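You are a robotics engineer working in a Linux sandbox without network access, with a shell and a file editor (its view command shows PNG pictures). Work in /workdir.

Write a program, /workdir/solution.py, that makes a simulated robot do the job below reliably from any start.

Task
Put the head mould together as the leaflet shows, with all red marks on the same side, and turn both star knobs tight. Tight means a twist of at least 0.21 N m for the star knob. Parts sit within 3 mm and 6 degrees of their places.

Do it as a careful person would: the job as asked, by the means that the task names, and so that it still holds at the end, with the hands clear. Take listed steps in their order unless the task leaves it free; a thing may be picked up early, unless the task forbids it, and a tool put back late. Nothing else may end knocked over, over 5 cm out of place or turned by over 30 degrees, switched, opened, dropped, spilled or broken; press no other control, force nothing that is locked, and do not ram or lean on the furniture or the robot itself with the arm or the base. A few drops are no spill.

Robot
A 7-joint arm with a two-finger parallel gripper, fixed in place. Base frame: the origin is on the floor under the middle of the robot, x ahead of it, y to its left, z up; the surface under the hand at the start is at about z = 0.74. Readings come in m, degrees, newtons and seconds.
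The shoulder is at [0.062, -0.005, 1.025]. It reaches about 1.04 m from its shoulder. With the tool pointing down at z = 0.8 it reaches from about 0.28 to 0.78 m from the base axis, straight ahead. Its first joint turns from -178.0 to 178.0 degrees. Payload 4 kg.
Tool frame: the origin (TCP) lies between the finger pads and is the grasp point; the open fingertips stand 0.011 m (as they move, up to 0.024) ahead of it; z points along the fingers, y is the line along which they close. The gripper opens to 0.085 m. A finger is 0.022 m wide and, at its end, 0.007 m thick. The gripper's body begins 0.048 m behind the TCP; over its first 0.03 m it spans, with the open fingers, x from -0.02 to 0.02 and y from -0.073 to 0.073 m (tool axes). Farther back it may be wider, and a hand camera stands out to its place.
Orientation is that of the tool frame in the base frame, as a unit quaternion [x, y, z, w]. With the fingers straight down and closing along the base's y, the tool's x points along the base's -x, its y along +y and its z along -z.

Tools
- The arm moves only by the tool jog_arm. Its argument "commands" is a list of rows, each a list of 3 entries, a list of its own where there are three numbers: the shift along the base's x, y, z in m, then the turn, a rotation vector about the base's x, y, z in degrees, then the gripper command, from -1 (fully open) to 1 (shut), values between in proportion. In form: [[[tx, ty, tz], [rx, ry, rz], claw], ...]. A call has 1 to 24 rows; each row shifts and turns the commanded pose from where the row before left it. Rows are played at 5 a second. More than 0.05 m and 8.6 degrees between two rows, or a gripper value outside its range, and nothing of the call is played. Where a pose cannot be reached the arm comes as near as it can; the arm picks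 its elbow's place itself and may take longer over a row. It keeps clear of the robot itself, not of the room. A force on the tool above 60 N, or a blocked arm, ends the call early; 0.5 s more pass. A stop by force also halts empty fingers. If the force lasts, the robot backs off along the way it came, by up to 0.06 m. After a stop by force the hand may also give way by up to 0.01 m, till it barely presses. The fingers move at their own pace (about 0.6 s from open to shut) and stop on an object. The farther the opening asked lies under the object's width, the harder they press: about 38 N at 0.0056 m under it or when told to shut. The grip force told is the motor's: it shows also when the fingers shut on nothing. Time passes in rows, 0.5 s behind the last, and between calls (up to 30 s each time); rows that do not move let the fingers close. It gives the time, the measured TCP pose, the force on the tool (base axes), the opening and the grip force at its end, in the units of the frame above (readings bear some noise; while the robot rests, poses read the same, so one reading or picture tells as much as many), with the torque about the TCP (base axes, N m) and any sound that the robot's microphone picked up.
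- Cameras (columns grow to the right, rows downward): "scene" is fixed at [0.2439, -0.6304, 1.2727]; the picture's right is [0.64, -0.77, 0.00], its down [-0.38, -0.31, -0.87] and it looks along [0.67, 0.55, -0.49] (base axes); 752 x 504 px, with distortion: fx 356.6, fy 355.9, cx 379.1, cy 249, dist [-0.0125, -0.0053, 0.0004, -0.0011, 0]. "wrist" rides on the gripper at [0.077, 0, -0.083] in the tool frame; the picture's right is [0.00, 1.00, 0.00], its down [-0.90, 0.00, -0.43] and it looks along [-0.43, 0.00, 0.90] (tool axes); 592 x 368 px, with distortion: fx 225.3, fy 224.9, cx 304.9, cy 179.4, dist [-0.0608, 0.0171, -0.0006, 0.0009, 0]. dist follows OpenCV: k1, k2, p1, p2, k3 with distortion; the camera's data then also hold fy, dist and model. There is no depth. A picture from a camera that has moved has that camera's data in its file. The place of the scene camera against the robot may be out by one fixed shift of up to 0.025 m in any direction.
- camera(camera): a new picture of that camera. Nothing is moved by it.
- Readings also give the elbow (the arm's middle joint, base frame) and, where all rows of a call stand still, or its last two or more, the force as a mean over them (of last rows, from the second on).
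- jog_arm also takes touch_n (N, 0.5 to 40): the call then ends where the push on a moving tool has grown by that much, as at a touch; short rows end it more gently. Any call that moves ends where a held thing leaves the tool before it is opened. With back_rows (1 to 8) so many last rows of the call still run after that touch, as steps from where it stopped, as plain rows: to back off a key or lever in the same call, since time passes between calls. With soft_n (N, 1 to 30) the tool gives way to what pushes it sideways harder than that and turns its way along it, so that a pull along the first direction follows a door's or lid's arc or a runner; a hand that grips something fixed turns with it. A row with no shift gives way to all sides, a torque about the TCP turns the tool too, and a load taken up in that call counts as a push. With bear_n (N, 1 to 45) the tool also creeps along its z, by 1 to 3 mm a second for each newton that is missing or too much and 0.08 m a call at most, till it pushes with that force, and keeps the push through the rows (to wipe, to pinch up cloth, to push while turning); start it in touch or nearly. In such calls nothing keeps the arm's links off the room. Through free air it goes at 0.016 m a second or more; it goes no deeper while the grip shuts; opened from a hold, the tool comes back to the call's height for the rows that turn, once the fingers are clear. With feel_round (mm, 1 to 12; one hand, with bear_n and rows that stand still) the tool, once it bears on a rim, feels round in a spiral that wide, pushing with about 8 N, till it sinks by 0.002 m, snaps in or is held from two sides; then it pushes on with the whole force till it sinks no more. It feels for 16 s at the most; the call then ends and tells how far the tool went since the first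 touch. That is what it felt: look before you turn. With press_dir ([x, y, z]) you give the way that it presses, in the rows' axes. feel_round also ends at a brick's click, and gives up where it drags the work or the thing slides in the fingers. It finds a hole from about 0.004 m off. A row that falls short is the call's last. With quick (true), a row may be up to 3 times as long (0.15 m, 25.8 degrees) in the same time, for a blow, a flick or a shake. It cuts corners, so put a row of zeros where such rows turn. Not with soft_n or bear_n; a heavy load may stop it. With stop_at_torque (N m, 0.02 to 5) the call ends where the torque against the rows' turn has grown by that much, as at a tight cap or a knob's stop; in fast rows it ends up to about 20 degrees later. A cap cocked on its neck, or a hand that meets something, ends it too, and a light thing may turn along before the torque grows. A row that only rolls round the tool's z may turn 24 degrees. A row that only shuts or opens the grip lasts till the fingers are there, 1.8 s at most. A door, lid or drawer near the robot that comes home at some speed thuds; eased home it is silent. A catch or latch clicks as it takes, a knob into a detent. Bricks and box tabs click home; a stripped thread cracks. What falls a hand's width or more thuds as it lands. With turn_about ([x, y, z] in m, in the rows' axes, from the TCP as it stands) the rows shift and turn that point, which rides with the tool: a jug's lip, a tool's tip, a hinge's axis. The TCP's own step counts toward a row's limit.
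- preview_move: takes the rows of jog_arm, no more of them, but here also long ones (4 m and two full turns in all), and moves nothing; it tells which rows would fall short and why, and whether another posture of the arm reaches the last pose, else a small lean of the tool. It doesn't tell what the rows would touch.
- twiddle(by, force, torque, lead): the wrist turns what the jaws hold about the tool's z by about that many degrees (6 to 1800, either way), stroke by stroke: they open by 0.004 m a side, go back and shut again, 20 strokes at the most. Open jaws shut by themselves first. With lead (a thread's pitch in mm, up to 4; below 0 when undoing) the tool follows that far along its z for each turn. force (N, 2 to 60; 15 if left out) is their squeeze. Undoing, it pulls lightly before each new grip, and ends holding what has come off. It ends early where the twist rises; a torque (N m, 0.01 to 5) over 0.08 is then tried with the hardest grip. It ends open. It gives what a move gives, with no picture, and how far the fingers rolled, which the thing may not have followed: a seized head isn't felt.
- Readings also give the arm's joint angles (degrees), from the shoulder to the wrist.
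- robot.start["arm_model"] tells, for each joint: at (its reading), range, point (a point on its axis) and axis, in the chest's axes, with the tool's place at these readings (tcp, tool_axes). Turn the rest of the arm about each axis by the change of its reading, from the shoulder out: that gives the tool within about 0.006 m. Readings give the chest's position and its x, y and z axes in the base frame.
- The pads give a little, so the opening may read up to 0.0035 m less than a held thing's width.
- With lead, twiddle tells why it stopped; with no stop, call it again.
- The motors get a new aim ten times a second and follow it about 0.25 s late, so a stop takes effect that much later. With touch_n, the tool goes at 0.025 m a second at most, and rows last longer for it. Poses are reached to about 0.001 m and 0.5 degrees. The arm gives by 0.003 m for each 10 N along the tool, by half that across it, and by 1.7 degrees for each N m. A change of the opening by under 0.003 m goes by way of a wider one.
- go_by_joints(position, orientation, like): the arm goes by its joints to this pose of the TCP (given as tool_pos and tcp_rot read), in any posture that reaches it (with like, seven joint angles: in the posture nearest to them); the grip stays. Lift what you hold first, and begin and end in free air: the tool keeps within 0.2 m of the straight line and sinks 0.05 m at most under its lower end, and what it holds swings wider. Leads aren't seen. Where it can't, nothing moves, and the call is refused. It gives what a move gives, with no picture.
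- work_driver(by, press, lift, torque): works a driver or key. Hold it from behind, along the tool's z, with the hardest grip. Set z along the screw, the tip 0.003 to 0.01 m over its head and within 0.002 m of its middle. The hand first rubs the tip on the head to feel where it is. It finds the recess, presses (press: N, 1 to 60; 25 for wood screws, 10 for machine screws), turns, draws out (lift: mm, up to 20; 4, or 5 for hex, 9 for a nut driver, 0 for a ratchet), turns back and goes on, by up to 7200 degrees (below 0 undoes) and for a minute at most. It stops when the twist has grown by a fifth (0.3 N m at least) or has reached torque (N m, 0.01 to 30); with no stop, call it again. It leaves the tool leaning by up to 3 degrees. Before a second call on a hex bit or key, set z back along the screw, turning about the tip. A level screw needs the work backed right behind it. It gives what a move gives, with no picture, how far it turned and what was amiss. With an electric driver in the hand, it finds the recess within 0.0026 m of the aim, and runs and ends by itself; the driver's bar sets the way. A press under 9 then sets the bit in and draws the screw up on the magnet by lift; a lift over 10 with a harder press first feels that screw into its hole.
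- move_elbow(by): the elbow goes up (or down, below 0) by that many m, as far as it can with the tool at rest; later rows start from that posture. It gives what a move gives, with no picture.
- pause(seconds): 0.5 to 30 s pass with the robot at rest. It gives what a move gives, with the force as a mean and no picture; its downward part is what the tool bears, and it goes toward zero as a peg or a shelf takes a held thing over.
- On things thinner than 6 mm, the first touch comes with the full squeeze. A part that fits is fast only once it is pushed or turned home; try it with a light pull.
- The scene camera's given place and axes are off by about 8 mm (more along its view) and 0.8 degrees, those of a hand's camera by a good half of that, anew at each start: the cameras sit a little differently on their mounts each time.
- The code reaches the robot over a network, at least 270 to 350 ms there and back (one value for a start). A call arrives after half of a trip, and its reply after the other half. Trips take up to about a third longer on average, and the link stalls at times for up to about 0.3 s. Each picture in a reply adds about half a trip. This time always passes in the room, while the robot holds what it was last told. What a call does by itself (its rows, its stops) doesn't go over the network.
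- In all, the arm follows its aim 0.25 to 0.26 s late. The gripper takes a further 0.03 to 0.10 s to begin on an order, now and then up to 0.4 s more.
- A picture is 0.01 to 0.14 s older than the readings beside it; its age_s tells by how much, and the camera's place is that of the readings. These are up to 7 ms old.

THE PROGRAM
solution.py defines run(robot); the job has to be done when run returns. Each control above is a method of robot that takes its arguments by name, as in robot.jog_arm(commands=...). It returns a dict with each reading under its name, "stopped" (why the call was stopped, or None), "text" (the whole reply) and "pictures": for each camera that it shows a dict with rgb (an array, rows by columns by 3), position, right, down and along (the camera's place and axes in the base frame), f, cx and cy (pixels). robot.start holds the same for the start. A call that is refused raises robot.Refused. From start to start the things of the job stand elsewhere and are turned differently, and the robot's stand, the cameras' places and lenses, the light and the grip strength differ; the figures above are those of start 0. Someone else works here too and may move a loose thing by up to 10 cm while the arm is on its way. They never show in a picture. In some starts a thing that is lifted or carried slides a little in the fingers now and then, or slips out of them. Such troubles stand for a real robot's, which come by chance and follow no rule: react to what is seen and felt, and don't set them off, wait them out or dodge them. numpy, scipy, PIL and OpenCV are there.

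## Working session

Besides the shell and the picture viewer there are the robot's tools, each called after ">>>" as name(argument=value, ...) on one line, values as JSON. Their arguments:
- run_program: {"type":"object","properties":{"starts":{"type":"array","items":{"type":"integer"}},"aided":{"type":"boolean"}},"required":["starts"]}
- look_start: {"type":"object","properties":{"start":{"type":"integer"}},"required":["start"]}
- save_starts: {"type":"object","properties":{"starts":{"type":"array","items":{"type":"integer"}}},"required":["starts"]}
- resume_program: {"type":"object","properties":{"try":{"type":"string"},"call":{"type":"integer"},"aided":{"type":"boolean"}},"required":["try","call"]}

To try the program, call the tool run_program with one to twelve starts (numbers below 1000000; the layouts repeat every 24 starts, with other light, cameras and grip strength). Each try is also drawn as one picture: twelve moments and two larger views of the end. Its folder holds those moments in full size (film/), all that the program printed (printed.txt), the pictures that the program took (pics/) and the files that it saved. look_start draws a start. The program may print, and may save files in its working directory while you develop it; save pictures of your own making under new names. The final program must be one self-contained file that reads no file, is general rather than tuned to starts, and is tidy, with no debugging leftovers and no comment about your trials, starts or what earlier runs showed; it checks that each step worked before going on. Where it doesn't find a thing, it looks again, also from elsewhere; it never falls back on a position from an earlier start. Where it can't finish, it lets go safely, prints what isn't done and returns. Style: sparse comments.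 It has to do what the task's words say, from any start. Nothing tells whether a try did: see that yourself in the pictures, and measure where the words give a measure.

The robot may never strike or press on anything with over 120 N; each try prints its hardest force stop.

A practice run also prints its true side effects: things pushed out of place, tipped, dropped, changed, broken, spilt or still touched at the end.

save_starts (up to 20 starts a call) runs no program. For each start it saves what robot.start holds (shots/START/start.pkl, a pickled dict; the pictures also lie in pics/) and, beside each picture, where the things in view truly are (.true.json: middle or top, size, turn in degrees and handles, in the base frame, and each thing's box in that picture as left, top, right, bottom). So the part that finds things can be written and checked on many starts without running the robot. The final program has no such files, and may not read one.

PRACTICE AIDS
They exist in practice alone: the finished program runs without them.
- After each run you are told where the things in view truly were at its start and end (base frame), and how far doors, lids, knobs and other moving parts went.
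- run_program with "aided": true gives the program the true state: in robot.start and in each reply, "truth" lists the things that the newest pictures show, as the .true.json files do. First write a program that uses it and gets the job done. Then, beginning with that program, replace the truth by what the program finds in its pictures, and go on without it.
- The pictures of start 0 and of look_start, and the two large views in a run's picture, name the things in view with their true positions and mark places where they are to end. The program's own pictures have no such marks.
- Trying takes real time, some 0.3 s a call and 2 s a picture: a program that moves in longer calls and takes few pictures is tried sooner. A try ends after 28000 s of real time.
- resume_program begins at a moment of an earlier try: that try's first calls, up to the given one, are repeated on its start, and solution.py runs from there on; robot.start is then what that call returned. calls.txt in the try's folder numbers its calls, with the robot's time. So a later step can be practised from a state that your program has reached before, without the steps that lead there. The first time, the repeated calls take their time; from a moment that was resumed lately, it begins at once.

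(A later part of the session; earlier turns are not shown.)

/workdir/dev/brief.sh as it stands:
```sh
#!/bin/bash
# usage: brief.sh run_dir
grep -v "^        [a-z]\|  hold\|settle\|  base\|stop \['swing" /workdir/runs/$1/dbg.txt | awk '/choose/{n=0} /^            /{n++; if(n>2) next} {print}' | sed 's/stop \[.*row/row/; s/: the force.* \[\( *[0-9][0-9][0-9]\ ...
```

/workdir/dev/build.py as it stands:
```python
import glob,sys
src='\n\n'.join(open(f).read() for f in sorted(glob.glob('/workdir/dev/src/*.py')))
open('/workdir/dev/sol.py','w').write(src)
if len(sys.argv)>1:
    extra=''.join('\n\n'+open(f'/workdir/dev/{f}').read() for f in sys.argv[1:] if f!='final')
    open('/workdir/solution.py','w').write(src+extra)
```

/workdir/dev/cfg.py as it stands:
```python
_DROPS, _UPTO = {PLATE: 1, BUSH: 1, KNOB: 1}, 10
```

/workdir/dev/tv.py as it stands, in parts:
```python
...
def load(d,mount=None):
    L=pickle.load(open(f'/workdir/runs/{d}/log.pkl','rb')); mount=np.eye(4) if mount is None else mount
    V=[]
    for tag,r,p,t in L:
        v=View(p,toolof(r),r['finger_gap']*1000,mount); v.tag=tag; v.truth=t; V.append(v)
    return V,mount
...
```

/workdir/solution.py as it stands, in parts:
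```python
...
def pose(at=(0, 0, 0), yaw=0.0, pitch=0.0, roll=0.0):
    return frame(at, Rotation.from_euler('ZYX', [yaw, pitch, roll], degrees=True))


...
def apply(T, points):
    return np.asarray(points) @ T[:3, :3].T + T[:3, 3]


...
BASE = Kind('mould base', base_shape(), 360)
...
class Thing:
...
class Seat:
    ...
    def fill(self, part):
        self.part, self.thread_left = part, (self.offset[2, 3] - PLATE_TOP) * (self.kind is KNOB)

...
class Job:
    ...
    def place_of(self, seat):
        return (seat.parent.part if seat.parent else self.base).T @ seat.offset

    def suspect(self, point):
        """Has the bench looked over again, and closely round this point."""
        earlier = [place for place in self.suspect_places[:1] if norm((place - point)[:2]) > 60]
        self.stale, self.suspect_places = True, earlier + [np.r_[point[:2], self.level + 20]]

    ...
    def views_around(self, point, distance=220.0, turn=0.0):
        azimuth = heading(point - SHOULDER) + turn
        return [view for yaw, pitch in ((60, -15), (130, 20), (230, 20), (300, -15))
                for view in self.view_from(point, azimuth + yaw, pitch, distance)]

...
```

```bash
cd /workdir/dev; cat src/g_job.py
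```

```text
# ---------------------------------------------------------------- the job

THREAD_LEAD, TIGHT = 1.25, 0.3
PLATE_TOP, KNOB_WIDTH = 78.0, 28.0
FEELING_ROUND = [np.zeros(3)] + [radius * direction(angle) for radius in (0.9, 1.8) for angle in range(0, 360, 60)]


class Seat:
    """Where a part belongs, in the frame of the part under it.

    The hand guides it in over `travel`. It sinks the last `sink` by itself, where the fingers have no room.
    """

    def __init__(self, kind, at, travel, parent=None, sink=0.0):
        self.kind, self.offset, self.travel, self.parent, self.sink = kind, pose(at), travel, parent, sink
        self.part = None
        self.thread_left = 0.0

    def fill(self, part):
        self.part, self.thread_left = part, (self.offset[2, 3] - PLATE_TOP) * (self.kind is KNOB)

    @property
    def done(self):
        return self.part is not None and self.thread_left < 0.6


def list_seats():
    pins = [Seat(PIN, (x, 0, 10), 8) for x in (-33, 33)]
    lowers = [Seat(LOWER, (x, 0, 18), 25) for x in (-33, 33)]
    uppers = [Seat(UPPER, (0, 0, 26), 6, lower) for lower in lowers]
    plate = Seat(PLATE, (0, 0, 68), 23.5)
    knobs = [Seat(KNOB, (x, 0, 85), 6.5) for x in (-73, 73)]
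    return [*pins, *lowers, *uppers, plate, Seat(BUSH, (0, 0, -26), 27, plate, sink=9), *knobs]


def polar(radius, azimuth, z):
    return np.r_[SHOULDER[:2], z] + radius * direction(azimuth)


class Job:
    def __init__(self, robot):
        self.arm = Arm(robot)
        self.seats = list_seats()
        self.level = NOMINAL_TABLE
        self.base = self.bench = self.held = None
        self.loose, self.suspect_places, self.failed_grasps, self.first_views = [], [], [], []
        self.knob_seats, self.torque_stops = itertools.cycle(self.seats[-2:]), 0
        self.survey_turns, self.stale, self.look_wider = itertools.cycle((0, 7, -7)), True, False

    @property
    def assembly(self):
        return [self.base] + [seat.part for seat in self.seats if seat.part]

    @property
    def missing(self):
        needed = collections.Counter(seat.kind for seat in self.seats if not seat.part)
        return list((needed - collections.Counter(thing.kind for thing in self.loose)).elements())

    @property
    def next_seat(self):
        return next((seat for seat in self.seats if not seat.done), None)

    @property
    def finished(self):
        return self.next_seat is None and self.torque_stops >= 3

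    @property
    def in_hand(self):
        return [Thing(self.held.thing.kind, self.arm.tool @ inv(self.held.hold))] if self.held else []

    def others(self, thing):
        return [other for other in self.assembly + self.loose + self.in_hand if other is not thing]

    def obstacles(self, without=None):
        return Obstacles(self.bench, [thing for thing in self.assembly + self.loose if thing is not without])

    def place_of(self, seat):
        return (seat.parent.part if seat.parent else self.base).T @ seat.offset

    def suspect(self, point):
        """Has the bench looked over again, and closely round this point."""
        earlier = [place for place in self.suspect_places[:1] if norm((place - point)[:2]) > 60]
        self.stale, self.suspect_places = True, earlier + [np.r_[point[:2], self.level + 20]]

    def surprise(self, message, point=None):
        self.stale = True
        if point is not None:
            self.suspect(point)
        return Setback(message)

    # -------- moving about

    def aloft(self, T):
        return within_reach(raised(T, max(0, self.level + 175 - T[2, 3])))

    def withdraw(self):
        top = self.aloft(self.arm.tool)
        climb = top[2, 3] - self.arm.tool[2, 3]
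        if climb > 3 and not self.arm.follow([within_reach(raised(self.arm.tool, min(climb, HOVER))), top]):
            raise Setback('the hand could not rise')

    def travel(self, target):
        """Takes the empty hand to the target from above."""
        self.withdraw()
        if not self.arm.swing_to(self.aloft(target)):
            return False
        return self.aloft(target)[2, 3] - target[2, 3] < 1 or self.arm.follow([target])

    def view_from(self, eye, yaw, pitch, back=0.0):
        attitude = pointing_down(eye, yaw, pitch)
        target = self.aloft(attitude @ pose(-CAMERA_AT - back * CAMERA_ALONG))
        if self.bench and self.obstacles().overlap(apply(target, hand_points(FULL_GAP)), 20) > -15:
            return []
        if not self.travel(target):
            return []
        self.arm.open_to(FULL_GAP)
        return [self.arm.look()]

    def views_around(self, point, distance=220.0, turn=0.0):
        azimuth = heading(point - SHOULDER) + turn
        return [view for yaw, pitch in ((60, -15), (130, 20), (230, 20), (300, -15))
                for view in self.view_from(point, azimuth + yaw, pitch, distance)]

    def check_grip(self):
        if self.arm.gap < self.held.width - 4.5:
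            name, self.held = self.held.thing.kind.name, None
            raise self.surprise(f'the {name} slipped out of the fingers', self.arm.tool[:3, 3])

    def carry(self, target):
        """Takes the held part to the target, clear over all that is on the way."""
        obstacles = self.obstacles()
        load = apply(inv(self.held.hold), self.held.thing.kind.points)
        points = np.vstack([hand_points(self.held.width), load])
        for _ in range(2):
            poses = self.arm.sweep(target)
            heights = np.array([T[2, 3] + max(0, obstacles.overlap(apply(T, points), 20) + 20,
                                              self.level + 40 - apply(T, load)[:, 2].min()) for T in poses])
            heights = np.max([heights, np.r_[heights[1:], 0], np.r_[0, heights[:-1]]], axis=0)
            heights = np.minimum(np.maximum.accumulate(heights), np.maximum.accumulate(heights[::-1])[::-1])
            arrived = self.arm.follow([within_reach(raised(T, z - T[2, 3])) for T, z in zip(poses, heights)])
            self.check_grip()
            if arrived:
                return
            self.withdraw()
            self.arm.swing_to(self.aloft(target))
            self.check_grip()
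        raise Setback('the arm could not get there')

    # -------- finding things

    def search_base(self, views, middle, radius):
        grid = np.mgrid[-radius:radius:4, -radius:radius:4].reshape(2, -1).T
        places = np.c_[grid + middle[:2], np.full(len(grid), self.level)]
        places = places[views[-1].shows(places)]
        for angle in range(0, 360, 60):
            grey, shown = views[-1].colour_at(places + 25 * direction(angle) + (0, 0, 26), np.full(len(places), GREY))
            places = places[(grey > 0.3) | (shown == 0)]
        return search(BASE, resting_on(BASE, BASE.rests[0], places), views, 5, self.in_hand)

    def spot_base(self, view, middle, radius):
        fits = [refine(guess, [view], (20, 20, 8, 0.01, 0.01, 10), reaches=(6, 4, 2.5, 1.5, 1.5))
                for guess in self.search_base([view], middle, radius)]
        base = max(fits, key=lambda fit: fit.score, default=None)
        return base if base and base.score > 0.3 and view.shows(base.points).mean() > 0.6 else None

    def find_base(self):
        """Finds the base from high up, then fits it and the camera's mount to views from all round."""
        for radius, azimuth in itertools.product((450, 600), (0, -50, 50, -100, 100)):
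            eye = polar(radius, azimuth, self.level + 420)
            high = self.view_from(eye, azimuth + 180, -30)
            base = high and self.spot_base(high[0], eye, 320)
            if not base:
                continue
            around = self.views_around(apply(base.T, (0, 0, 26)))
            views, fits = high + around, [base] + [self.spot_base(view, base.centre, 50) for view in around]
            reconcile(base, [(view, fit) for view, fit in zip(views, fits) if fit], self.arm.mount)
            base = best_twin(self.calibrate(base, views, (6, 4, 3, 2, 1.5)), views, ())
            if base.score > 0.42:
                self.base, self.level = base, base.T[2, 3]
                return views
            self.arm.mount[:] = np.eye(4)
        raise Setback('the mould base was not found')

    def calibrate(self, base, views, reaches):
        base = refine(base, views, (20, 20, 10, 0.01, 0.01, 10), reaches=reaches, mount=self.arm.mount)
        for view in views:
            view.prepare()
        return base

    def track_base(self, views, cover=(), least=0.48, anywhere=False):
        """Follows the base with all that is on it. To find it `anywhere`, the views must show it whole."""
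        def fit(guess, slack=5.0, reaches=(4, 2.5, 1.5, 1.5)):
            move = same_way_round(guess.T, self.base.T) @ inv(self.base.T)
            base, *parts = [Thing(part.kind, move @ part.T) for part in self.assembly]
            knobs = [part for part in parts if part.kind is KNOB]
            return refine(base, views, (slack, slack, 0.01, 0.01, 0.01, slack), [*cover, *knobs, *self.in_hand],
                          reaches, riders=[part for part in parts if part not in knobs])

        near, far = fit(self.base, 0.5, (2, 1.5, 1.5)), fit(self.base)
        best = far if far.edges > near.edges + 0.1 else near
        if anywhere and best.edges < 0.48:
            found = map(fit, self.search_base(views, self.base.centre, 140))
            best = max([best, *(base for base in found if base.edges > least + 0.12)], key=lambda base: base.evidence)
        if best.edges < least:
            return False
        shift = best.T @ inv(self.base.T)
        for thing in self.assembly:
            thing.T = shift @ thing.T
        return True

    def survey(self):
        """Maps the bench and the loose parts on it, from other places each time."""
        first = self.bench is None
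        views = self.find_base() if first else []
        turn = next(self.survey_turns)
        middle = heading(self.base.centre - SHOULDER) + turn
        close_ups = [(place, self.views_around(place, turn=3 * turn * self.look_wider))
                     for place in self.suspect_places]
        views += [view for _, around in close_ups for view in around]
        for radius, pitch, step, count in ((420, -22, 28, 4), (660, -28, -18, 5)):
            count += 2 * self.look_wider
            for azimuth in middle + step * (np.arange(count) - (count - 1) / 2):
                views += self.view_from(polar(radius, azimuth, self.level + 300), azimuth + 180, pitch)
        if not (self.track_base(views, anywhere=True)
                or self.track_base(self.views_around(self.base.centre, 300), least=0.3, anywhere=True)):
            raise Setback('the mould base is not where it was')
        if first:
            self.base, self.first_views = self.calibrate(self.base, views, (2, 1.5, 1.5)), views
        self.bench, self.level = Bench(views, self.base), self.base.T[2, 3]
        self.loose = [fit for fit in (self.refit(thing, views) for thing in self.loose) if fit]
        if first:
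            self.find_missing(lambda kind, known: self.bench.level_candidates(kind, kind.rests[:1], known))
        strays = functools.partial(self.stray_candidates, close_ups=close_ups)
        self.find_missing(strays)
        if not self.missing:  # else the lost part may merely hide the fitted ones
            for seat in self.seats:
                if seat.part and self.is_gone(seat.part, views):
                    seat.part = None
            self.find_missing(strays)
        self.bench.map_clutter(self.assembly + self.loose)
        self.stale, self.look_wider = False, bool(self.missing)

    def find_missing(self, candidates):
        known = self.assembly + self.loose
        things = [thing for kind in dict.fromkeys(self.missing) for thing in candidates(kind, known)]
        self.loose += self.bench.choose(self.missing, things)

    def stray_candidates(self, kind, known, close_ups):
        """A part that fell may lie anyhow, even in its seat. Of like fits, near and level ones win.

        After a search in vain, a faint fit counts for more if the first survey showed nothing there.
        """
        level, perched, seat = list(self.bench.level_candidates(kind, kind.rests, known)), [], self.next_seat
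        for place, views in close_ups:
            views = [view.without(known) for view in views]
            perched += self.bench.perched_candidates(kind, place, views, known)
            if seat.kind is kind and not seat.part:
                perched += filter(None, [self.seen_in(seat, views)])
        views, cover = [view.without(known) for view in self.bench.views], [self.bench] + known
        for thing in level + perched:
            distance = min((norm(thing.centre - place) for place, _ in close_ups), default=0)
            judge(thing, views, cover).weight *= (0.8 if thing in perched else 1) / (1 + (distance / 200) ** 2)
            if self.look_wider and 0 < distance < 150:
                thing.score += min(0.08, thing.score - judge(Thing(kind, thing.T), self.first_views, cover).score)
        return level + perched

    def refit(self, thing, views):
        fit = refine(thing, views, FLAT, [self.bench] + self.others(thing))
        return fit if fit.edges > min(least_score(thing.kind) + 0.09, max(0.65 * thing.edges, 0.2)) else None

    def is_gone(self, thing, views):
        """True if some of the views should show the thing well, and do not."""
        cover = [self.bench] + self.others(thing)
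        views = [view for view in views
                 if norm(view.eye - thing.centre) < 350 and view.shows(thing.points).mean() > 0.8
                 and len(view.outline(thing, cover)[0]) > 0.7 * len(view.outline(thing)[0])]
        return bool(views) and refine(thing, views, FLAT, cover).edges < 0.2

    def seen_in(self, seat, views):
        """The part that the views show in this seat, if any. A knob may be at any turn and height."""
        place, cover = self.place_of(seat), [thing for thing in self.assembly if thing is not seat.part]
        guesses, slack = [Thing(seat.kind, place)], (1, 1, 1, 1, 1, 3)
        if seat.kind is KNOB:
            guesses = [Thing(KNOB, place @ pose((0, 0, -down), yaw)) for down in range(8) for yaw in range(0, 60, 10)]
            guesses.sort(key=lambda guess: -judge(guess, views).edges)
            cover, slack = [], (0.05, 0.05, 2, 0.01, 0.01, 10)
        fit = max((refine(guess, views, slack, cover, (2.5, 1.5, 1.5)) for guess in guesses[:5]),
                  key=lambda fit: fit.edges)
        return fit if fit.edges > 0.33 and self.is_in(seat, fit) else None

    def is_in(self, seat, thing):
        error = inv(self.place_of(seat)) @ thing.T
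        x, y, z = apply(error, thing.kind.centre) - thing.kind.centre
        turn = min(abs(wrap(heading(error[:3, 0]) - spin)) for spin in thing.kind.spins) * (thing.kind.period > 60)
        lowest = -9 if seat.kind is KNOB else -2
        return thing.kind is seat.kind and np.hypot(x, y) < 2 and lowest < z < 2 and tilt(error) < 4 and turn < 5
< truncated lines 297-305 >
...laces(sparse & (room > 8), bench.floor)
        costs = (norm(places - thing.centre, axis=1) + norm(places - self.base.centre, axis=1)) / 250
        costs += 3 * ramp(room[bench.cells(places)], 50, 8)
        costs += 30 * ramp(abs(norm((places - SHOULDER)[:, :2], axis=1) - 500), 130, 250)
        chosen = []
        for i in np.argsort(costs):
            if len(chosen) < 6 and all(norm(places[i] - places[j]) > 50 for j in chosen):
                chosen.append(i)
        options = []
        for rest in kind.rests:
            if tilt(rest) < tilt(thing.T) + 45 and not 10 < tilt(rest) < 80:
                spins = kind.spins if kind.period <= 60 and 10 < tilt(rest) < 170 else [0]
                for i, yaw in itertools.product(chosen, range(0, 360, 20)):
                    goal = pose(places[i], yaw) @ rest
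                    cost = costs[i] + cost_to_right(kind, goal, obstacles)
                    options += [(goal @ pose(yaw=spin), cost) for spin in spins]
        return [goal for goal, _ in options], np.array([cost for _, cost in options])

    def plan(self, thing, seat):
        """A grasp that goes straight to the seat, or else one that goes by way of the table."""
        obstacles = self.obstacles(without=thing)
        grasps = grasps_on(thing, obstacles, self.failed_grasps)
        spins = [pose(yaw=spin) for spin in (range(0, 360, 15) if thing.kind is KNOB else thing.kind.spins)]
        goals = [raised(self.place_of(seat), seat.sink) @ spin for spin in spins]
        upright = [grasp for grasp in grasps if tilt(grasp.hold) > 160]
        grasp = best_transfer(upright, goals, 0, obstacles, self.arm.chain, limit=18)
        if grasp:
            return grasp, spins[grasp.goal], None
        goals, costs = self.free_places(thing, obstacles)
        grasp = best_transfer(grasps, goals, costs, obstacles, self.arm.chain) if goals else None
        return grasp and (grasp, None, goals[grasp.goal])

    def pick(self, grasp):
        arm, thing = self.arm, grasp.thing

        def failure(message):
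            self.loose.remove(thing)
            self.failed_grasps.append(grasp)
            return self.surprise(message, thing.centre)

        self.withdraw()
        arm.open_to(max(grasp.opening, 60))
        if not self.travel(self.aloft(grasp.tool)):
            raise failure(f'the arm could not get over the {thing.kind.name}')
        arm.jog([STILL])
        view = arm.look()
        if any(self.is_gone(other, [view]) for other in [self.base] + self.loose):
            raise self.surprise('something on the bench has moved')
        arm.opening = grasp.opening
        clear = max(HOVER, thing.points[:, 2].max() + 30 - grasp.tool[2, 3])
        if not arm.follow([within_reach(raised(grasp.tool, clear))]):
            raise failure(f'the arm could not get down to the {thing.kind.name}')
        views = [arm.look()]
        fit = self.refit(thing, views)
        if not fit:
            raise failure(f'the {thing.kind.name} is not where it was')
        if best_twin(fit, views, [self.bench] + self.others(thing)).evidence > fit.evidence + 40:
            raise failure(f'the {thing.kind.name} lies another way round')
        thing.T = fit.T
        target = thing.T @ grasp.hold
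        arm.follow([raised(target, clear - 8)])
        arm.settle(raised(target, clear - 8), 0.6)
        if not arm.follow([target], 5, touch_n=6) and arm.tool[2, 3] - target[2, 3] > 2:
            raise failure(f'the fingers touched something beside the {thing.kind.name}')
        arm.settle(target, 0.5)
        if grasp.opening > grasp.width + 8:
            arm.open_to(grasp.width + 4)
        arm.open_to(0)
        if not -4.5 < arm.gap - grasp.width < 2.5:
            arm.open_to(grasp.opening)
            raise failure(f'the fingers did not close on the {thing.kind.name}')
        grasp.close_at(arm.tool)
        self.loose.remove(thing)
        self.held = grasp

    def draw_out(self, thing):
        """Strokes a hemmed-in part into the open, once it has been seen from close by."""
        self.loose.remove(thing)
        arm, stroke = self.arm, stroke_on(thing, self.obstacles())
        if stroke and any(norm((place - thing.centre)[:2]) < 70 for place in self.suspect_places):
            first, last = stroke
            self.withdraw()
            arm.open_to(0)
            if self.travel(raised(first, 15)):
                arm.settle(raised(first, 15), 0.5)
                if not arm.rise(-19, 1, touch_n=2) and arm.tool[2, 3] < first[2, 3] + 2.5:
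                    pressing = raised(arm.tool, -5 if thing.kind.size[0] > 40 else -0.7)
                    arm.follow([pressing, moved(pressing, (last - first)[:3, 3])], 1.5, touch_n=35)
                arm.rise(8, 1)

    def gauge_hold(self):
        """Looks how the part sits in the fingers, in which it may have slid or tipped. Returns the view."""
        self.check_grip()
        view, held, tool = self.arm.look(), self.in_hand[0], self.arm.tool

        def best_fit(slack, reaches, shifts=(0,)):
            guesses = [Thing(held.kind, moved(held.T, shift * tool[:3, 0] - (0, 0, slide)))
                       for shift in sorted(shifts, key=abs) for slide in np.arange(0, 11, 1.5)]
            fits = [refine(guess, [view], slack, self.assembly, reaches, tool[:3, :3]) for guess in guesses]
            return max(fits, key=lambda fit: fit.edges + 0.1 * (fit is fits[0]))

        best = best_fit((0.25, 0.1, 0.7, 0.05, 0.4, 0.1), (2.5, 1.5))
        if held.kind in (LOWER, UPPER, PLATE):
            shifts = (0,) if best.edges > 0.4 else range(-45, 46, 3)
            other = best_fit((0.6, 0.1, 1, 0.05, 2.5, 0.1), (2.5, 1.5, 1.5), shifts)
            best = other if other.edges > max(0.55, best.edges + 0.12) else best
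        if best.edges > 0.33:
            self.held.hold = inv(best.T) @ tool
        return view

    def release(self):
        thing, = self.in_hand
        self.arm.open_to(self.held.width + RELEASE)
        self.held = None
        return thing

    def put_down(self, goal):
        arm = self.arm
        self.carry(raised(goal @ self.held.hold, 20))
        arm.jog([STILL])
        self.gauge_hold()
        arm.follow([raised(goal @ self.held.hold, 12)])
        self.check_grip()
        arm.rise(-18, 2, touch_n=3)
        self.check_grip()
        thing = self.release()
        thing.T = moved(goal, (*(thing.centre - apply(goal, thing.kind.centre))[:2], 0))
        return thing

    def sight_base(self):
        """Checks where the base is with the part in hand, stepping aside if the part hides it."""
        arm, start = self.arm, self.arm.tool
        side = self.base.T[:3, 1] * np.sign(self.base.T[:3, 1] @ (SHOULDER - self.base.centre))
        for shift in ((0, 0, 0), side * 55, side * 55 + (0, 0, 90), (0, 0, 120))[self.held.thing.kind is PLATE:]:
            arm.follow([within_reach(moved(start, shift))])
            arm.jog([STILL])
            if self.track_base([self.gauge_hold()], anywhere=shift[2] > 50):
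                return
        raise self.surprise('the mould base is not where it was')

    def insert(self, seat, spin):
        """Lowers the part into its seat by touch. If it catches, looks again and feels round the aim."""
        arm, hover = self.arm, seat.travel + 6

        def target(lift=0.0):
            return raised(self.place_of(seat) @ spin @ self.held.hold, seat.sink + lift)

        def shortfall():
            self.check_grip()
            return arm.tool[2, 3] - target()[2, 3]

        self.carry(target(hover))
        self.sight_base()
        self.carry(target(hover))
        arm.follow([target(hover + 8)], 15)
        for offsets in (FEELING_ROUND[:1], FEELING_ROUND):
            arm.follow([target(hover)], 4, touch_n=8)
            view = self.gauge_hold()
            if seat.kind is not PLATE:
                self.track_base([view])
            for offset in offsets:
                start = moved(target(shortfall()), offset)
                arm.follow([start], 5)
                arm.settle(start)
                arm.rise(-shortfall() - 4, 3, touch_n=5)
                if shortfall() > 1.5:
                    self.gauge_hold()
                if shortfall() < {PIN: 6, KNOB: 1.5}.get(seat.kind, 2.5):
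                    return
                arm.rise(3)
        raise self.surprise(f'the {seat.kind.name} would not go in')

    def inspect(self, seat):
        """Looks whether the part that was let go sits in its place."""
        arm, middle = self.arm, apply(self.place_of(seat), seat.kind.centre)
        arm.follow([within_reach(raised(arm.tool, HOVER))], 15)
        arm.jog([STILL])
        for closer in (False, True):
            views = self.views_around(middle, 200) if closer else [arm.look()]
            self.track_base(views, [Thing(seat.kind, self.place_of(seat))])
            seat.fill(self.seen_in(seat, views))
            if seat.part:
                height = self.place_of(seat)[2, 3]
                seat.part.T = pose((*seat.part.centre[:2], height), heading(seat.part.T[:3, 0]))
                seat.part = refine(seat.part, views, (1, 1, 0.01, 0.01, 0.01, 3), self.others(seat.part))
                self.suspect_places = []
                return
        raise self.surprise(f'the {seat.kind.name} does not sit in its place', middle)

    def set_down_here(self):
        self.arm.rise(self.level - self.arm.tool[2, 3], 4, touch_n=4)
        self.suspect(self.release().centre)

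    def let_go(self):
        """Puts a held part down on free table, to be looked at afresh."""
        if self.held:
            obstacles, self.held.cost = self.obstacles(), 0
            goals, costs = self.free_places(self.in_hand[0], obstacles)
            if goals and best_transfer([self.held], goals, costs, obstacles, self.arm.chain):
                self.suspect(self.put_down(goals[self.held.goal]).centre)
            else:
                self.set_down_here()

    def fit_part(self, seat):
        """Brings a part into the seat, or a step nearer to it. One that has fallen goes first."""
        def order(plan):
            grasp, spin, _ = plan
            return tilt(grasp.thing.T) < 4 and grasp.thing.T[2, 3] < self.level + 6, spin is None, grasp.cost

        things = [thing for thing in self.loose if thing.kind is seat.kind]
        for thing in things:
            if self.is_in(seat, thing):
                self.loose.remove(thing)
                seat.fill(Thing(thing.kind, self.place_of(seat)))
                return
        if not things:
            raise self.surprise(f'no {seat.kind.name} was found')
        plans = list(filter(None, [self.plan(thing, seat) for thing in things]))
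        if not plans:
            self.draw_out(things[0])
            raise self.surprise(f'the fingers had no room round the {seat.kind.name}', things[0].centre)
        grasp, spin, stopover = min(plans, key=order)
        self.pick(grasp)
        if spin is None:
            self.loose.append(self.put_down(stopover))
        else:
            self.insert(seat, spin)
            self.release()
            self.inspect(seat)

    # -------- the knobs

    def knob_grip(self, knob):
        """The upright grip in the knob's flutes that leaves the wrist most room to turn."""
        grips = [raised(pointing_down(knob.T[:3, 3], heading(knob.T[:3, 0]) + spin), 5 + tip_reach(KNOB_WIDTH))
                 for spin in KNOB.spins]
        return min(grips, key=lambda grip: abs(roll_of(grip) + 60))

    def gauge_knob(self, seat):
        """Looks at the knob from above and checks the count of its turns against its height."""
        arm, knob = self.arm, seat.part
        height = self.knob_grip(knob)[2, 3] + 35
        above = pointing_down((*knob.T[:2, 3], height), heading(arm.tool[:3, 1]) - 90)
        arm.opening = KNOB_WIDTH + 14
        if norm((above - arm.tool)[:3, 3]) > 170 or not arm.follow([raised(arm.tool, height - arm.tool[2, 3]), above]):
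            self.travel(raised(self.knob_grip(knob), 35))
        arm.open_to(55)
        views = [arm.look()]
        self.track_base(views)
        fit = self.seen_in(seat, views)
        if not fit:
            raise self.surprise('a star knob is not on its stud', knob.centre)
        knob.T = fit.T
        seen = knob.T[2, 3] - self.level - PLATE_TOP
        seat.thread_left = float(np.clip(seat.thread_left, seen - 1.8, seen + 0.6))

    def turn_knob(self, seat, by):
        """Screws the knob down; True if it came up to the torque."""
        arm, grip = self.arm, self.knob_grip(seat.part)
        arm.opening = KNOB_WIDTH + 14
        if not (arm.follow(arm.sweep(raised(grip, 30))) and arm.follow([grip], 5, touch_n=8)):
            raise Setback('the fingers did not get round a star knob')
        arm.settle(grip, 0.4)
        arm.state = arm.robot.twiddle(by=float(by), force=15, torque=TIGHT, lead=THREAD_LEAD)
        seat.thread_left -= abs(arm.state['fingers rolled']) / 360 * THREAD_LEAD
        return 'torque' in (arm.state['stopped'] or '')

    def run_down(self, seat):
        """Stops just short of the plate, which one knob alone would lever up."""
        self.gauge_knob(seat)
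        self.turn_knob(seat, np.clip((seat.thread_left - 0.3) / THREAD_LEAD * 360, 6, 720))
        self.torque_stops = 0

    def tighten(self, seat):
        """The knobs take turns, a little at a time, until each stays tight after the other."""
        self.gauge_knob(seat)
        tight = self.turn_knob(seat, 120) and seat.thread_left < 1
        self.torque_stops = self.torque_stops + 1 if tight else 0

    # -------- the whole

    def step(self):
        self.let_go()
        if self.stale:
            self.survey()
        seat = self.next_seat
        if seat is None:
            self.tighten(next(self.knob_seats))
        elif seat.part:
            self.run_down(seat)
        else:
            self.fit_part(seat)

    def assemble(self):
        effort = collections.Counter()
        while not self.finished and effort[self.next_seat] < 40:
            effort[self.next_seat] += 1
            try:
                self.step()
            except (Setback, self.arm.robot.Refused) as setback:
                print(f'Setback: {setback}.')
                effort[self.next_seat] += 3
                self.torque_stops = 0

    def stand_clear(self):
        with contextlib.suppress(Setback):
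            self.let_go()
        if self.held:
            self.set_down_here()
        with contextlib.suppress(Setback):
            self.withdraw()

    def report(self):
        unfitted = collections.Counter(seat.kind.name for seat in self.seats if not seat.part)
        undone = [f'{count} x {name} not fitted' for name, count in unfitted.items()] + ['star knobs not tight']
        print('The mould is together and tight.' if self.finished else f'Not done: {", ".join(undone)}.')


def run(robot):
    job = Job(robot)
    try:
        job.assemble()
    finally:
        job.stand_clear()
        job.report()
```

```bash
cd /workdir; ls; d=$(ls -d */034_start310* 2>/dev/null || find . -maxdepth 3 -name "034_start310*"); echo $d; ls $d; wc -l $d/calls.txt; dev/brief.sh $d | head -90
```

```text
dev
lst.py
pics
runs
shots
solution.py
start0
runs/034_start310
calls.txt
dbg.txt
film
film.png
jogs.pkl
log.pkl
pics
printed.txt
solution.py
505 runs/034_start310/calls.txtgrep: /workdir/runs/runs/034_start310/dbg.txt: No such file or directory
```

```bash
cd /workdir/dev; cat dbg.py; cat drops2.py; cat src/f_grasps.py | sed -n 120,164p
```

```text
import pickle, time, traceback
np.set_printoptions(precision=1, suppress=True, linewidth=200)
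_F = None; _LOG = []; _J = []; _T0 = time.time(); _TAG = []
def _p(*a):
    global _F
    if _F is None: _F = open('dbg.txt', 'w')
    print(f"{_J[0].arm.state['t'] if _J else 0:6.1f} {time.time()-_T0:5.0f} #{len(_LOG)-1}", *a, file=_F, flush=True)
def _d(t): return t and f"{t.kind.name[:5]} {t.T[:3,3]} y{heading(t.T[:3,0]):.1f} t{tilt(t.T):.1f} s{t.score:.2f} e{t.edges:.2f}"
def _wrap(cls, name, after=None, before=None):
    f = getattr(cls, name)
    def g(self, *a, **k):
        b = before(self, *a, **k) if before else None
        _TAG.append(name)
        try: r = f(self, *a, **k)
        finally: _TAG.pop()
        if after: after(self, r, b, *a, **k)
        return r
    setattr(cls, name, g)
def _state(j):
    e = lambda t: t and (t.kind.name, t.T.copy())
    return dict(mount=j.arm.mount.copy(), base=e(j.base), loose=[e(t) for t in j.loose], seats=[e(s.part) for s in j.seats], held=[e(t) for t in j.in_hand], tags=list(_TAG))
def _look(self):
    r = self.robot.camera(camera='wrist'); p = r['pictures']['wrist']
    _LOG.append((_state(_J[0]), {k: v for k, v in self.state.items() if k not in ('pictures', 'truth')}, p, r.get('truth')))
    return View(p, self.tool, self.gap, self.mount)
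Arm.look = _look
def _init(self, *a): Exception.__init__(self, *a); _p('SETBACK', *a)
Setback.__init__ = _init
def _stop(self, r, b, *a, **k):
    s = self.state
    if not r: _p('  stop', _TAG[-1:], (s['stopped'] or 'reach/none')[:60], self.tool[:3, 3], s['contact_force'], 'gap', round(self.gap, 1), s['joint angles'] if not s['stopped'] else '')
_wrap(Arm, 'jog', _stop); _wrap(Arm, 'swing_to', _stop)
_wrap(Arm, 'settle', lambda s, r, b, T, *a: (norm((T - s.tool)[:2, 3]) > 0.6 or norm(turn_between(s.tool, T)) > 1.2) and _p('  settle', (T - s.tool)[:3, 3], turn_between(s.tool, T)))
_wrap(Job, '__init__', lambda s, r, b, *a: _J.append(s))
_wrap(Job, 'survey', lambda s, r, b, *a: _p('survey', _d(s.base), 'mount', s.arm.mount[:3, 3], *['\n        ' + _d(t) for t in s.loose]))
_wrap(Job, 'track_base', lambda s, r, b, v, *a, **k: (not r or norm((s.base.T - b)[:3, 3]) > 0.5 or abs(turn_between(b, s.base.T)[2]) > 0.4) and _p('  base', r, (s.base.T - b)[:2, 3], round(turn_between(b, s.base.T)[2], 2), round(judge(Thing(BASE, s.base.T), v, s.others(s.base)).edges, 2)), lambda s, *a, **k: s.base.T.copy())
_wrap(Job, 'pick', lambda s, r, b, g: _p('  picked gap', round(s.arm.gap, 1), 'hold', g.hold[:3, 3], 'moved', (g.thing.T - b)[:3, 3], s.arm.state['joint angles']),
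      lambda s, g: (_p('PICK', _d(g.thing), f'w{g.width} lean {180-tilt(g.tool):.0f} roll {roll_of(g.tool):.0f} open {g.opening-g.width} cost {g.cost:.1f}'), g.thing.T.copy())[1])
_wrap(Job, 'gauge_hold', lambda s, v, b: _p('  hold', (inv(s.held.hold) - inv(b))[:3, 3], turn_between(inv(b), inv(s.held.hold)), round(judge(s.in_hand[0], [v], s.assembly).edges, 2)), lambda s: s.held.hold.copy())
_wrap(Bench, 'choose', lambda s, r, b, w, c: len(w) < 6 and c and _p('  choose', *['\n            ' + _d(t) + f' ev{t.evidence:.0f}' for t in sorted(c, key=lambda t: -t.evidence)[:4]]))
_wrap(Job, 'insert', lambda s, r, b, seat, *a: _p('  in', (inv(s.place_of(seat)) @ s.in_hand[0].T)[:3, 3], s.arm.state['joint angles']))
_wrap(Job, 'inspect', lambda s, r, b, seat: _p('  SEATED', _d(seat.part), (inv(s.place_of(seat)) @ seat.part.T)[:3, 3]))
_wrap(Job, 'put_down', lambda s, r, b, g: _p('  put down', _d(r)))
_wrap(Job, 'gauge_knob', lambda s, r, b, seat: _p('  knob', seat.offset[0, 3], 'gap', round(seat.thread_left, 2), round(seat.part.T[2,3]-s.level-78, 2), _d(seat.part)))
_wrap(Job, 'turn_knob', lambda s, r, b, seat, by, *a: _p('  turned', round(by), a, r, {k: v for k, v in s.arm.state.items() if k in ('fingers rolled', 'strokes')}, [l for l in s.arm.state['text'].split('\n') if 'sound' in l or 'crack' in l]))
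_S = []
_wrap(Arm, 'jog', lambda s, r, b, steps, **k: _S.append((_TAG[-1:], np.sum([x[0] for x in steps], 0), np.sum([x[1] for x in steps], 0), b, s.tool, s.gap)), lambda s, *a, **k: s.tool)
_run = run
def run(robot):
    try: _run(robot)
    except Exception: _p(traceback.format_exc()); print('CRASH')
    finally: _p('END'); pickle.dump(_LOG, open('log.pkl', 'wb')); pickle.dump(_S, open('jogs.pkl', 'wb'))
_wrap(Job, 'draw_out', None, lambda s, t: _p('DRAW', _d(t)))
_carry, _follow = Job.carry, Arm.follow
_dropped = collections.Counter()
def _carry2(s, target):
    seat = s.next_seat
    if _dropped[seat] >= _DROPS.get(seat.kind, 0) or 'insert' not in _TAG or getattr(s.held, 'tried', 0): return _carry(s, target)
    s.held.tried = 1; _dropped[seat] += 1; n = int(s._rng.integers(7, 30))
    def follow(arm, poses, *a, **k):
        Arm.follow = _follow
        _follow(arm, poses[:n], *a, **k); _p('DROP', n, len(poses), _d(s.in_hand[0]), 'in base', apply(inv(s.base.T), s.in_hand[0].T[:3, 3]))
        arm.opening = s.held.width + 8
        arm.jog([(s._rng.normal(0, 3, 3) * (1, 1, 0) + (0, 0, 3), np.zeros(3))] * 4); arm.rise(35); arm.open_to(0)
        return False
    Arm.follow = follow
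    _carry(s, target)
def _rd(s, seat): seat.thread_left = 0
def _ti(s, seat): s.torque_stops = 3
_run2 = run
def run(robot):
    f = robot.start['pictures']['wrist']['position']
    Job.carry, Job.run_down, Job.tighten, Job._rng = _carry2, _rd, _ti, np.random.default_rng(int(sum(np.abs(f)) * 1e4))
    Job.finished = property(lambda s: all(x.done for x in s.seats[:_UPTO]))
    _run2(robot)
                grasps.append(grasp)
    return sorted(grasps, key=lambda grasp: grasp.cost)


def stroke_on(thing, obstacles):
    """First and last pose of the shut hand, with its tip on the thing, to roll or slide it into the open."""
    points, options = thing.points, []
    top = points[points[:, 2] > points[:, 2].max() - 1.5].mean(0) + (0, 0, tip_reach(0))
    for way, lead, turn in itertools.product(COMPASS, (-6, -3, 0, 3, 5), (0, 180)):
        first = pointing_down(top + lead * way, heading(way) + turn)
        last = moved(first, 20 * way)
        hemmed_in = sum(obstacles.overlap(points[:, None] + 10 * way, margin).clip(0).mean() for margin in (0, 6, 12))
        effort = sum(obstacles.crowding(apply(T, hand_points(0))) + strain(T, 2) for T in (first, last))
        options.append((4 * hemmed_in + effort + lead, first, last))
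    cost, *stroke = min(options, key=lambda option: option[0])
    return stroke if np.isfinite(cost) else None


def cost_to_right(kind, T, obstacles):
    """What it takes to get a part upright from this pose. On its side, it is taken from its top end."""
    if tilt(T) < 10 or tilt(T) > 170:
        return tilt(T) / 3
    tool = pointing_down(apply(T, kind.centre) + (0, 0, 25), heading(T[:3, 2]) + 180, 47)
    return 25 + strain(tool, 0) + obstacles.crowding(apply(tool, hand_points(60)))


def best_transfer(grasps, goals, extra, obstacles, chain, limit=100.0):
    """The cheapest grasp that also brings its thing to one of the goals."""
    best, goals = None, np.array(goals)
    for grasp in grasps:
        if grasp.cost + np.min(extra) >= limit:
            break
        tools = goals @ grasp.hold
        lean = np.degrees(np.arccos(-tools[:, 2, 2].clip(-1, 1)))
        costs = grasp.cost + extra + strain(tools, 7) + (lean / 30) ** 2 + 100 * tools[:, 2, 1] ** 2
        for i in np.argsort(costs)[:60]:
            if costs[i] >= limit:
                break
            cost = costs[i] + obstacles.crowding(apply(tools[i], hand_points(grasp.width + RELEASE)))
            if cost < limit:
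                if chain.joints_for(grasp.tool) is None:
                    break
                if chain.joints_for(tools[i]) is not None:
                    best, limit, grasp.goal = grasp, cost - 0.05, i
    return best
```

```bash
cd /workdir; d=runs/034_start310; grep -n -E "DROP|SETBACK|DRAW|SEATED|survey" $d/dbg.txt | cut -c1-170 | head -40; head -3 $d/calls.txt | cut -c1-200; grep -n camera $d/calls.txt | sed -n 44,50p | cut -c1-120
```

```text
1:  83.4   106 #13 survey mould [529.5 107.2 739.9] y-163.9 t0.0 s0.72 e0.75 mount [-1.8  4.   1.4] 
19: 167.5   190 #18   SEATED core  [560.1 116.6 749.9] y-163.9 t0.0 s0.51 e0.56 [ 0.6 -0.5 -0. ]
27: 228.2   250 #23   SEATED core  [496.8  98.2 749.9] y-163.8 t0.0 s0.50 e0.54 [ 0.7 -0.4  0. ]
34: 283.2   309 #28   SEATED lower [560.8 116.2 757.9] y-164.0 t0.0 s0.73 e0.76 [0.2 0.1 0. ]
41: 340.4   374 #33   SEATED lower [497.4  97.7 757.9] y-163.8 t0.0 s0.74 e0.77 [0.4 0.3 0. ]
49: 387.3   431 #38   SEATED upper [561.  116.9 783.9] y-164.0 t0.0 s0.59 e0.65 [-0.5 -0.7 -0. ]
56: 447.3   491 #43   SEATED upper [497.5  98.2 783.9] y-165.9 t0.0 s0.82 e0.87 [-0.  -0.4 -0. ]
59: 475.3   514 #45 DROP 11 13 clamp [560.7  97.3 849.3] y-177.8 t0.3 s1.00 e1.00 in base [-27.2  18.2 109.4]
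60: 479.8   520 #45 SETBACK the clamp plate slipped out of the fingers
66: 546.5   691 #57 survey mould [529.5 107.4 739.9] y-164.0 t0.0 s0.72 e0.75 mount [-1.8  4.   1.4] 
71: 546.5   691 #57 DRAW clamp [566.7  47.2 739.9] y16.2 t0.0 s0.84 e0.89
72: 546.5   691 #57 SETBACK the fingers had no room round the clamp plate
78: 648.3   895 #70 survey mould [529.5 107.3 739.9] y-164.0 t0.0 s0.72 e0.75 mount [-1.8  4.   1.4] 
83: 648.3   895 #70 DRAW clamp [566.6  47.2 739.8] y16.2 t0.0 s0.81 e0.88
85: 695.1   931 #70 SETBACK the fingers had no room round the clamp plate
91: 769.9  1135 #83 survey mould [529.5 107.3 739.9] y-164.0 t0.0 s0.72 e0.75 mount [-1.8  4.   1.4] 
96: 769.9  1135 #83 DRAW clamp [568.4  47.7 739.8] y17.0 t0.0 s0.85 e0.90
98: 818.1  1165 #83 SETBACK the fingers had no room round the clamp plate
104: 888.5  1335 #95 survey mould [529.6 107.3 739.9] y-164.0 t0.0 s0.72 e0.75 mount [-1.8  4.   1.4] 
109: 888.5  1335 #95 DRAW clamp [569.2  47.7 739.9] y17.6 t0.0 s0.83 e0.89
112: 944.5  1368 #95 SETBACK the fingers had no room round the clamp plate
118:1017.8  1544 #108 survey mould [529.5 107.3 739.9] y-164.0 t0.0 s0.72 e0.75 mount [-1.8  4.   1.4] 
123:1017.8  1544 #108 DRAW clamp [571.8  47.7 739.9] y18.6 t0.0 s0.82 e0.88
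125:1072.2  1570 #108 SETBACK the fingers had no room round the clamp plate
1 7.9 s go_by_joints
2 9.0 s jog_arm
3 9.4 s camera
255:255 447.6 s camera
260:260 456.9 s camera
262:262 459.4 s camera
277:277 488.8 s camera
280:280 496.3 s camera
283:283 502.8 s camera
286:286 510.4 s camera
```

```bash
cd /workdir; d=runs/034_start310; sed -n 260,278p $d/calls.txt; cd dev; cat > res2.py <<'E'
_survey = Job.survey
def _survey2(s):
    first = s.bench is None
    if first:
        _fb = s.find_base
        def fb():
            base = Thing(BASE, pose((529.5, 107.3, 739.9), -164.0))
            s.arm.mount[:] = pickle.loads(_MOUNT)
            s.base, s.level = base, 739.9
            for seat in s.seats[:6]: seat.fill(Thing(seat.kind, s.place_of(seat)))
            return s.views_around(apply(base.T, (0, 0, 26)))
        s.find_base = fb; s.calibrate = lambda b, v, r: b
        s.suspect(np.array([566.7, 47.2, 740]))
    _survey(s)
Job.survey = _survey2
Job.finished = property(lambda s: all(x.done for x in s.seats[:7]))
_as = Job.step
_n = [0]
def _step(s):
    _n[0] += 1
    if _n[0] > 5: raise RuntimeError('enough')
    _as(s)
Job.step = _step
E
cat > /tmp/mk.py <<'E'
import pickle
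L=pickle.load(open('/workdir/runs/034_start310/log.pkl','rb'))
open('/workdir/dev/cfg.py','w').write('_MOUNT = %r\n' % pickle.dumps(L[40][0]['mount'].tolist()))
E
./py /tmp/mk.py; python3 build.py dbg.py cfg.py res2.py; tail -25 ../solution.py | head -5 | cut -c1-100
```

```text
260 456.9 s camera
261 459.1 s jog_arm
262 459.4 s camera
263 460.8 s jog_arm
264 463.3 s jog_arm
265 464.6 s jog_arm
266 465.8 s jog_arm
267 467.1 s jog_arm
268 468.4 s jog_arm
269 469.7 s jog_arm
270 471.5 s jog_arm
271 475.3 s jog_arm
272 477.0 s jog_arm
273 478.3 s jog_arm
274 479.8 s jog_arm
275 486.7 s go_by_joints
276 488.4 s jog_arm
277 488.8 s camera
278 494.9 s go_by_joints


_survey = Job.survey
def _survey2(s):
    first = s.bench is None
```

>>> resume_program(try="034_start310", call=277, aided=true)

```text
start 310: the program ran to its end; ended at 1036 s after 213 calls; force stops 0; side effects: none; picture: runs/035_start310/film.png
truly, at the start (base frame, m): mould base middle [0.53, 0.107, 0.785], turned -164.0 degrees; core pin middle [0.573, -0.203, 0.76], turned 3.0 degrees; lower mould block middle [0.578, 0.4, 0.76], turned -100.0 degrees; upper mould block middle [0.746, 0.328, 0.752], turned 104.0 degrees; core pin middle [0.678, -0.168, 0.76], turned 6.0 degrees; lower mould block middle [0.574, 0.316, 0.76], turned -84.0 degrees; upper mould block middle [0.654, 0.313, 0.756], turned -98.0 degrees; clamp plate middle [0.716, 0.05, 0.745], turned -66.0 degrees; sprue bush middle [0.496, -0.03, 0.763], turned 42.0 degrees; star knob middle [0.803, -0.185, 0.75], turned 86.0 degrees; star knob middle [0.461, -0.213, 0.75], turned -152.0 degrees; block tray middle [0.616, 0.357, 0.748], turned -92.0 degrees
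truly, at the end (base frame, m): mould base middle [0.53, 0.107, 0.785], turned -164.0 degrees; lower mould block middle [0.562, 0.116, 0.774], turned -164.0 degrees; upper mould block middle [0.498, 0.098, 0.796], turned -165.0 degrees; lower mould block middle [0.498, 0.098, 0.774], turned -165.0 degrees; upper mould block middle [0.562, 0.117, 0.796], turned -164.0 degrees; clamp plate middle [0.581, 0.035, 0.745], turned 15.0 degrees; sprue bush middle [0.496, -0.03, 0.763], turned 42.0 degrees; star knob middle [0.803, -0.185, 0.75], turned 86.0 degrees; star knob middle [0.461, -0.213, 0.75], turned -152.0 degrees; pin tray middle [0.61, -0.2, 0.748], turned -90.0 degrees; drilled block middle [0.75, -0.11, 0.75], turned -90.0 degrees; leaflet middle [0.9, 0.064, 0.873], turned -90.0 degrees
Setback: the fingers had no room round the clamp plate.
Setback: the arm could not get over the clamp plate.
Setback: the arm could not get over the clamp plate.
Setback: the arm could not get over the clamp plate.
Setback: the arm could not get over the clamp plate.
Not done: 1 x clamp plate not fitted, 1 x sprue bush not fitted, 2 x star knob not fitted, star knobs not tight.
CRASH
```

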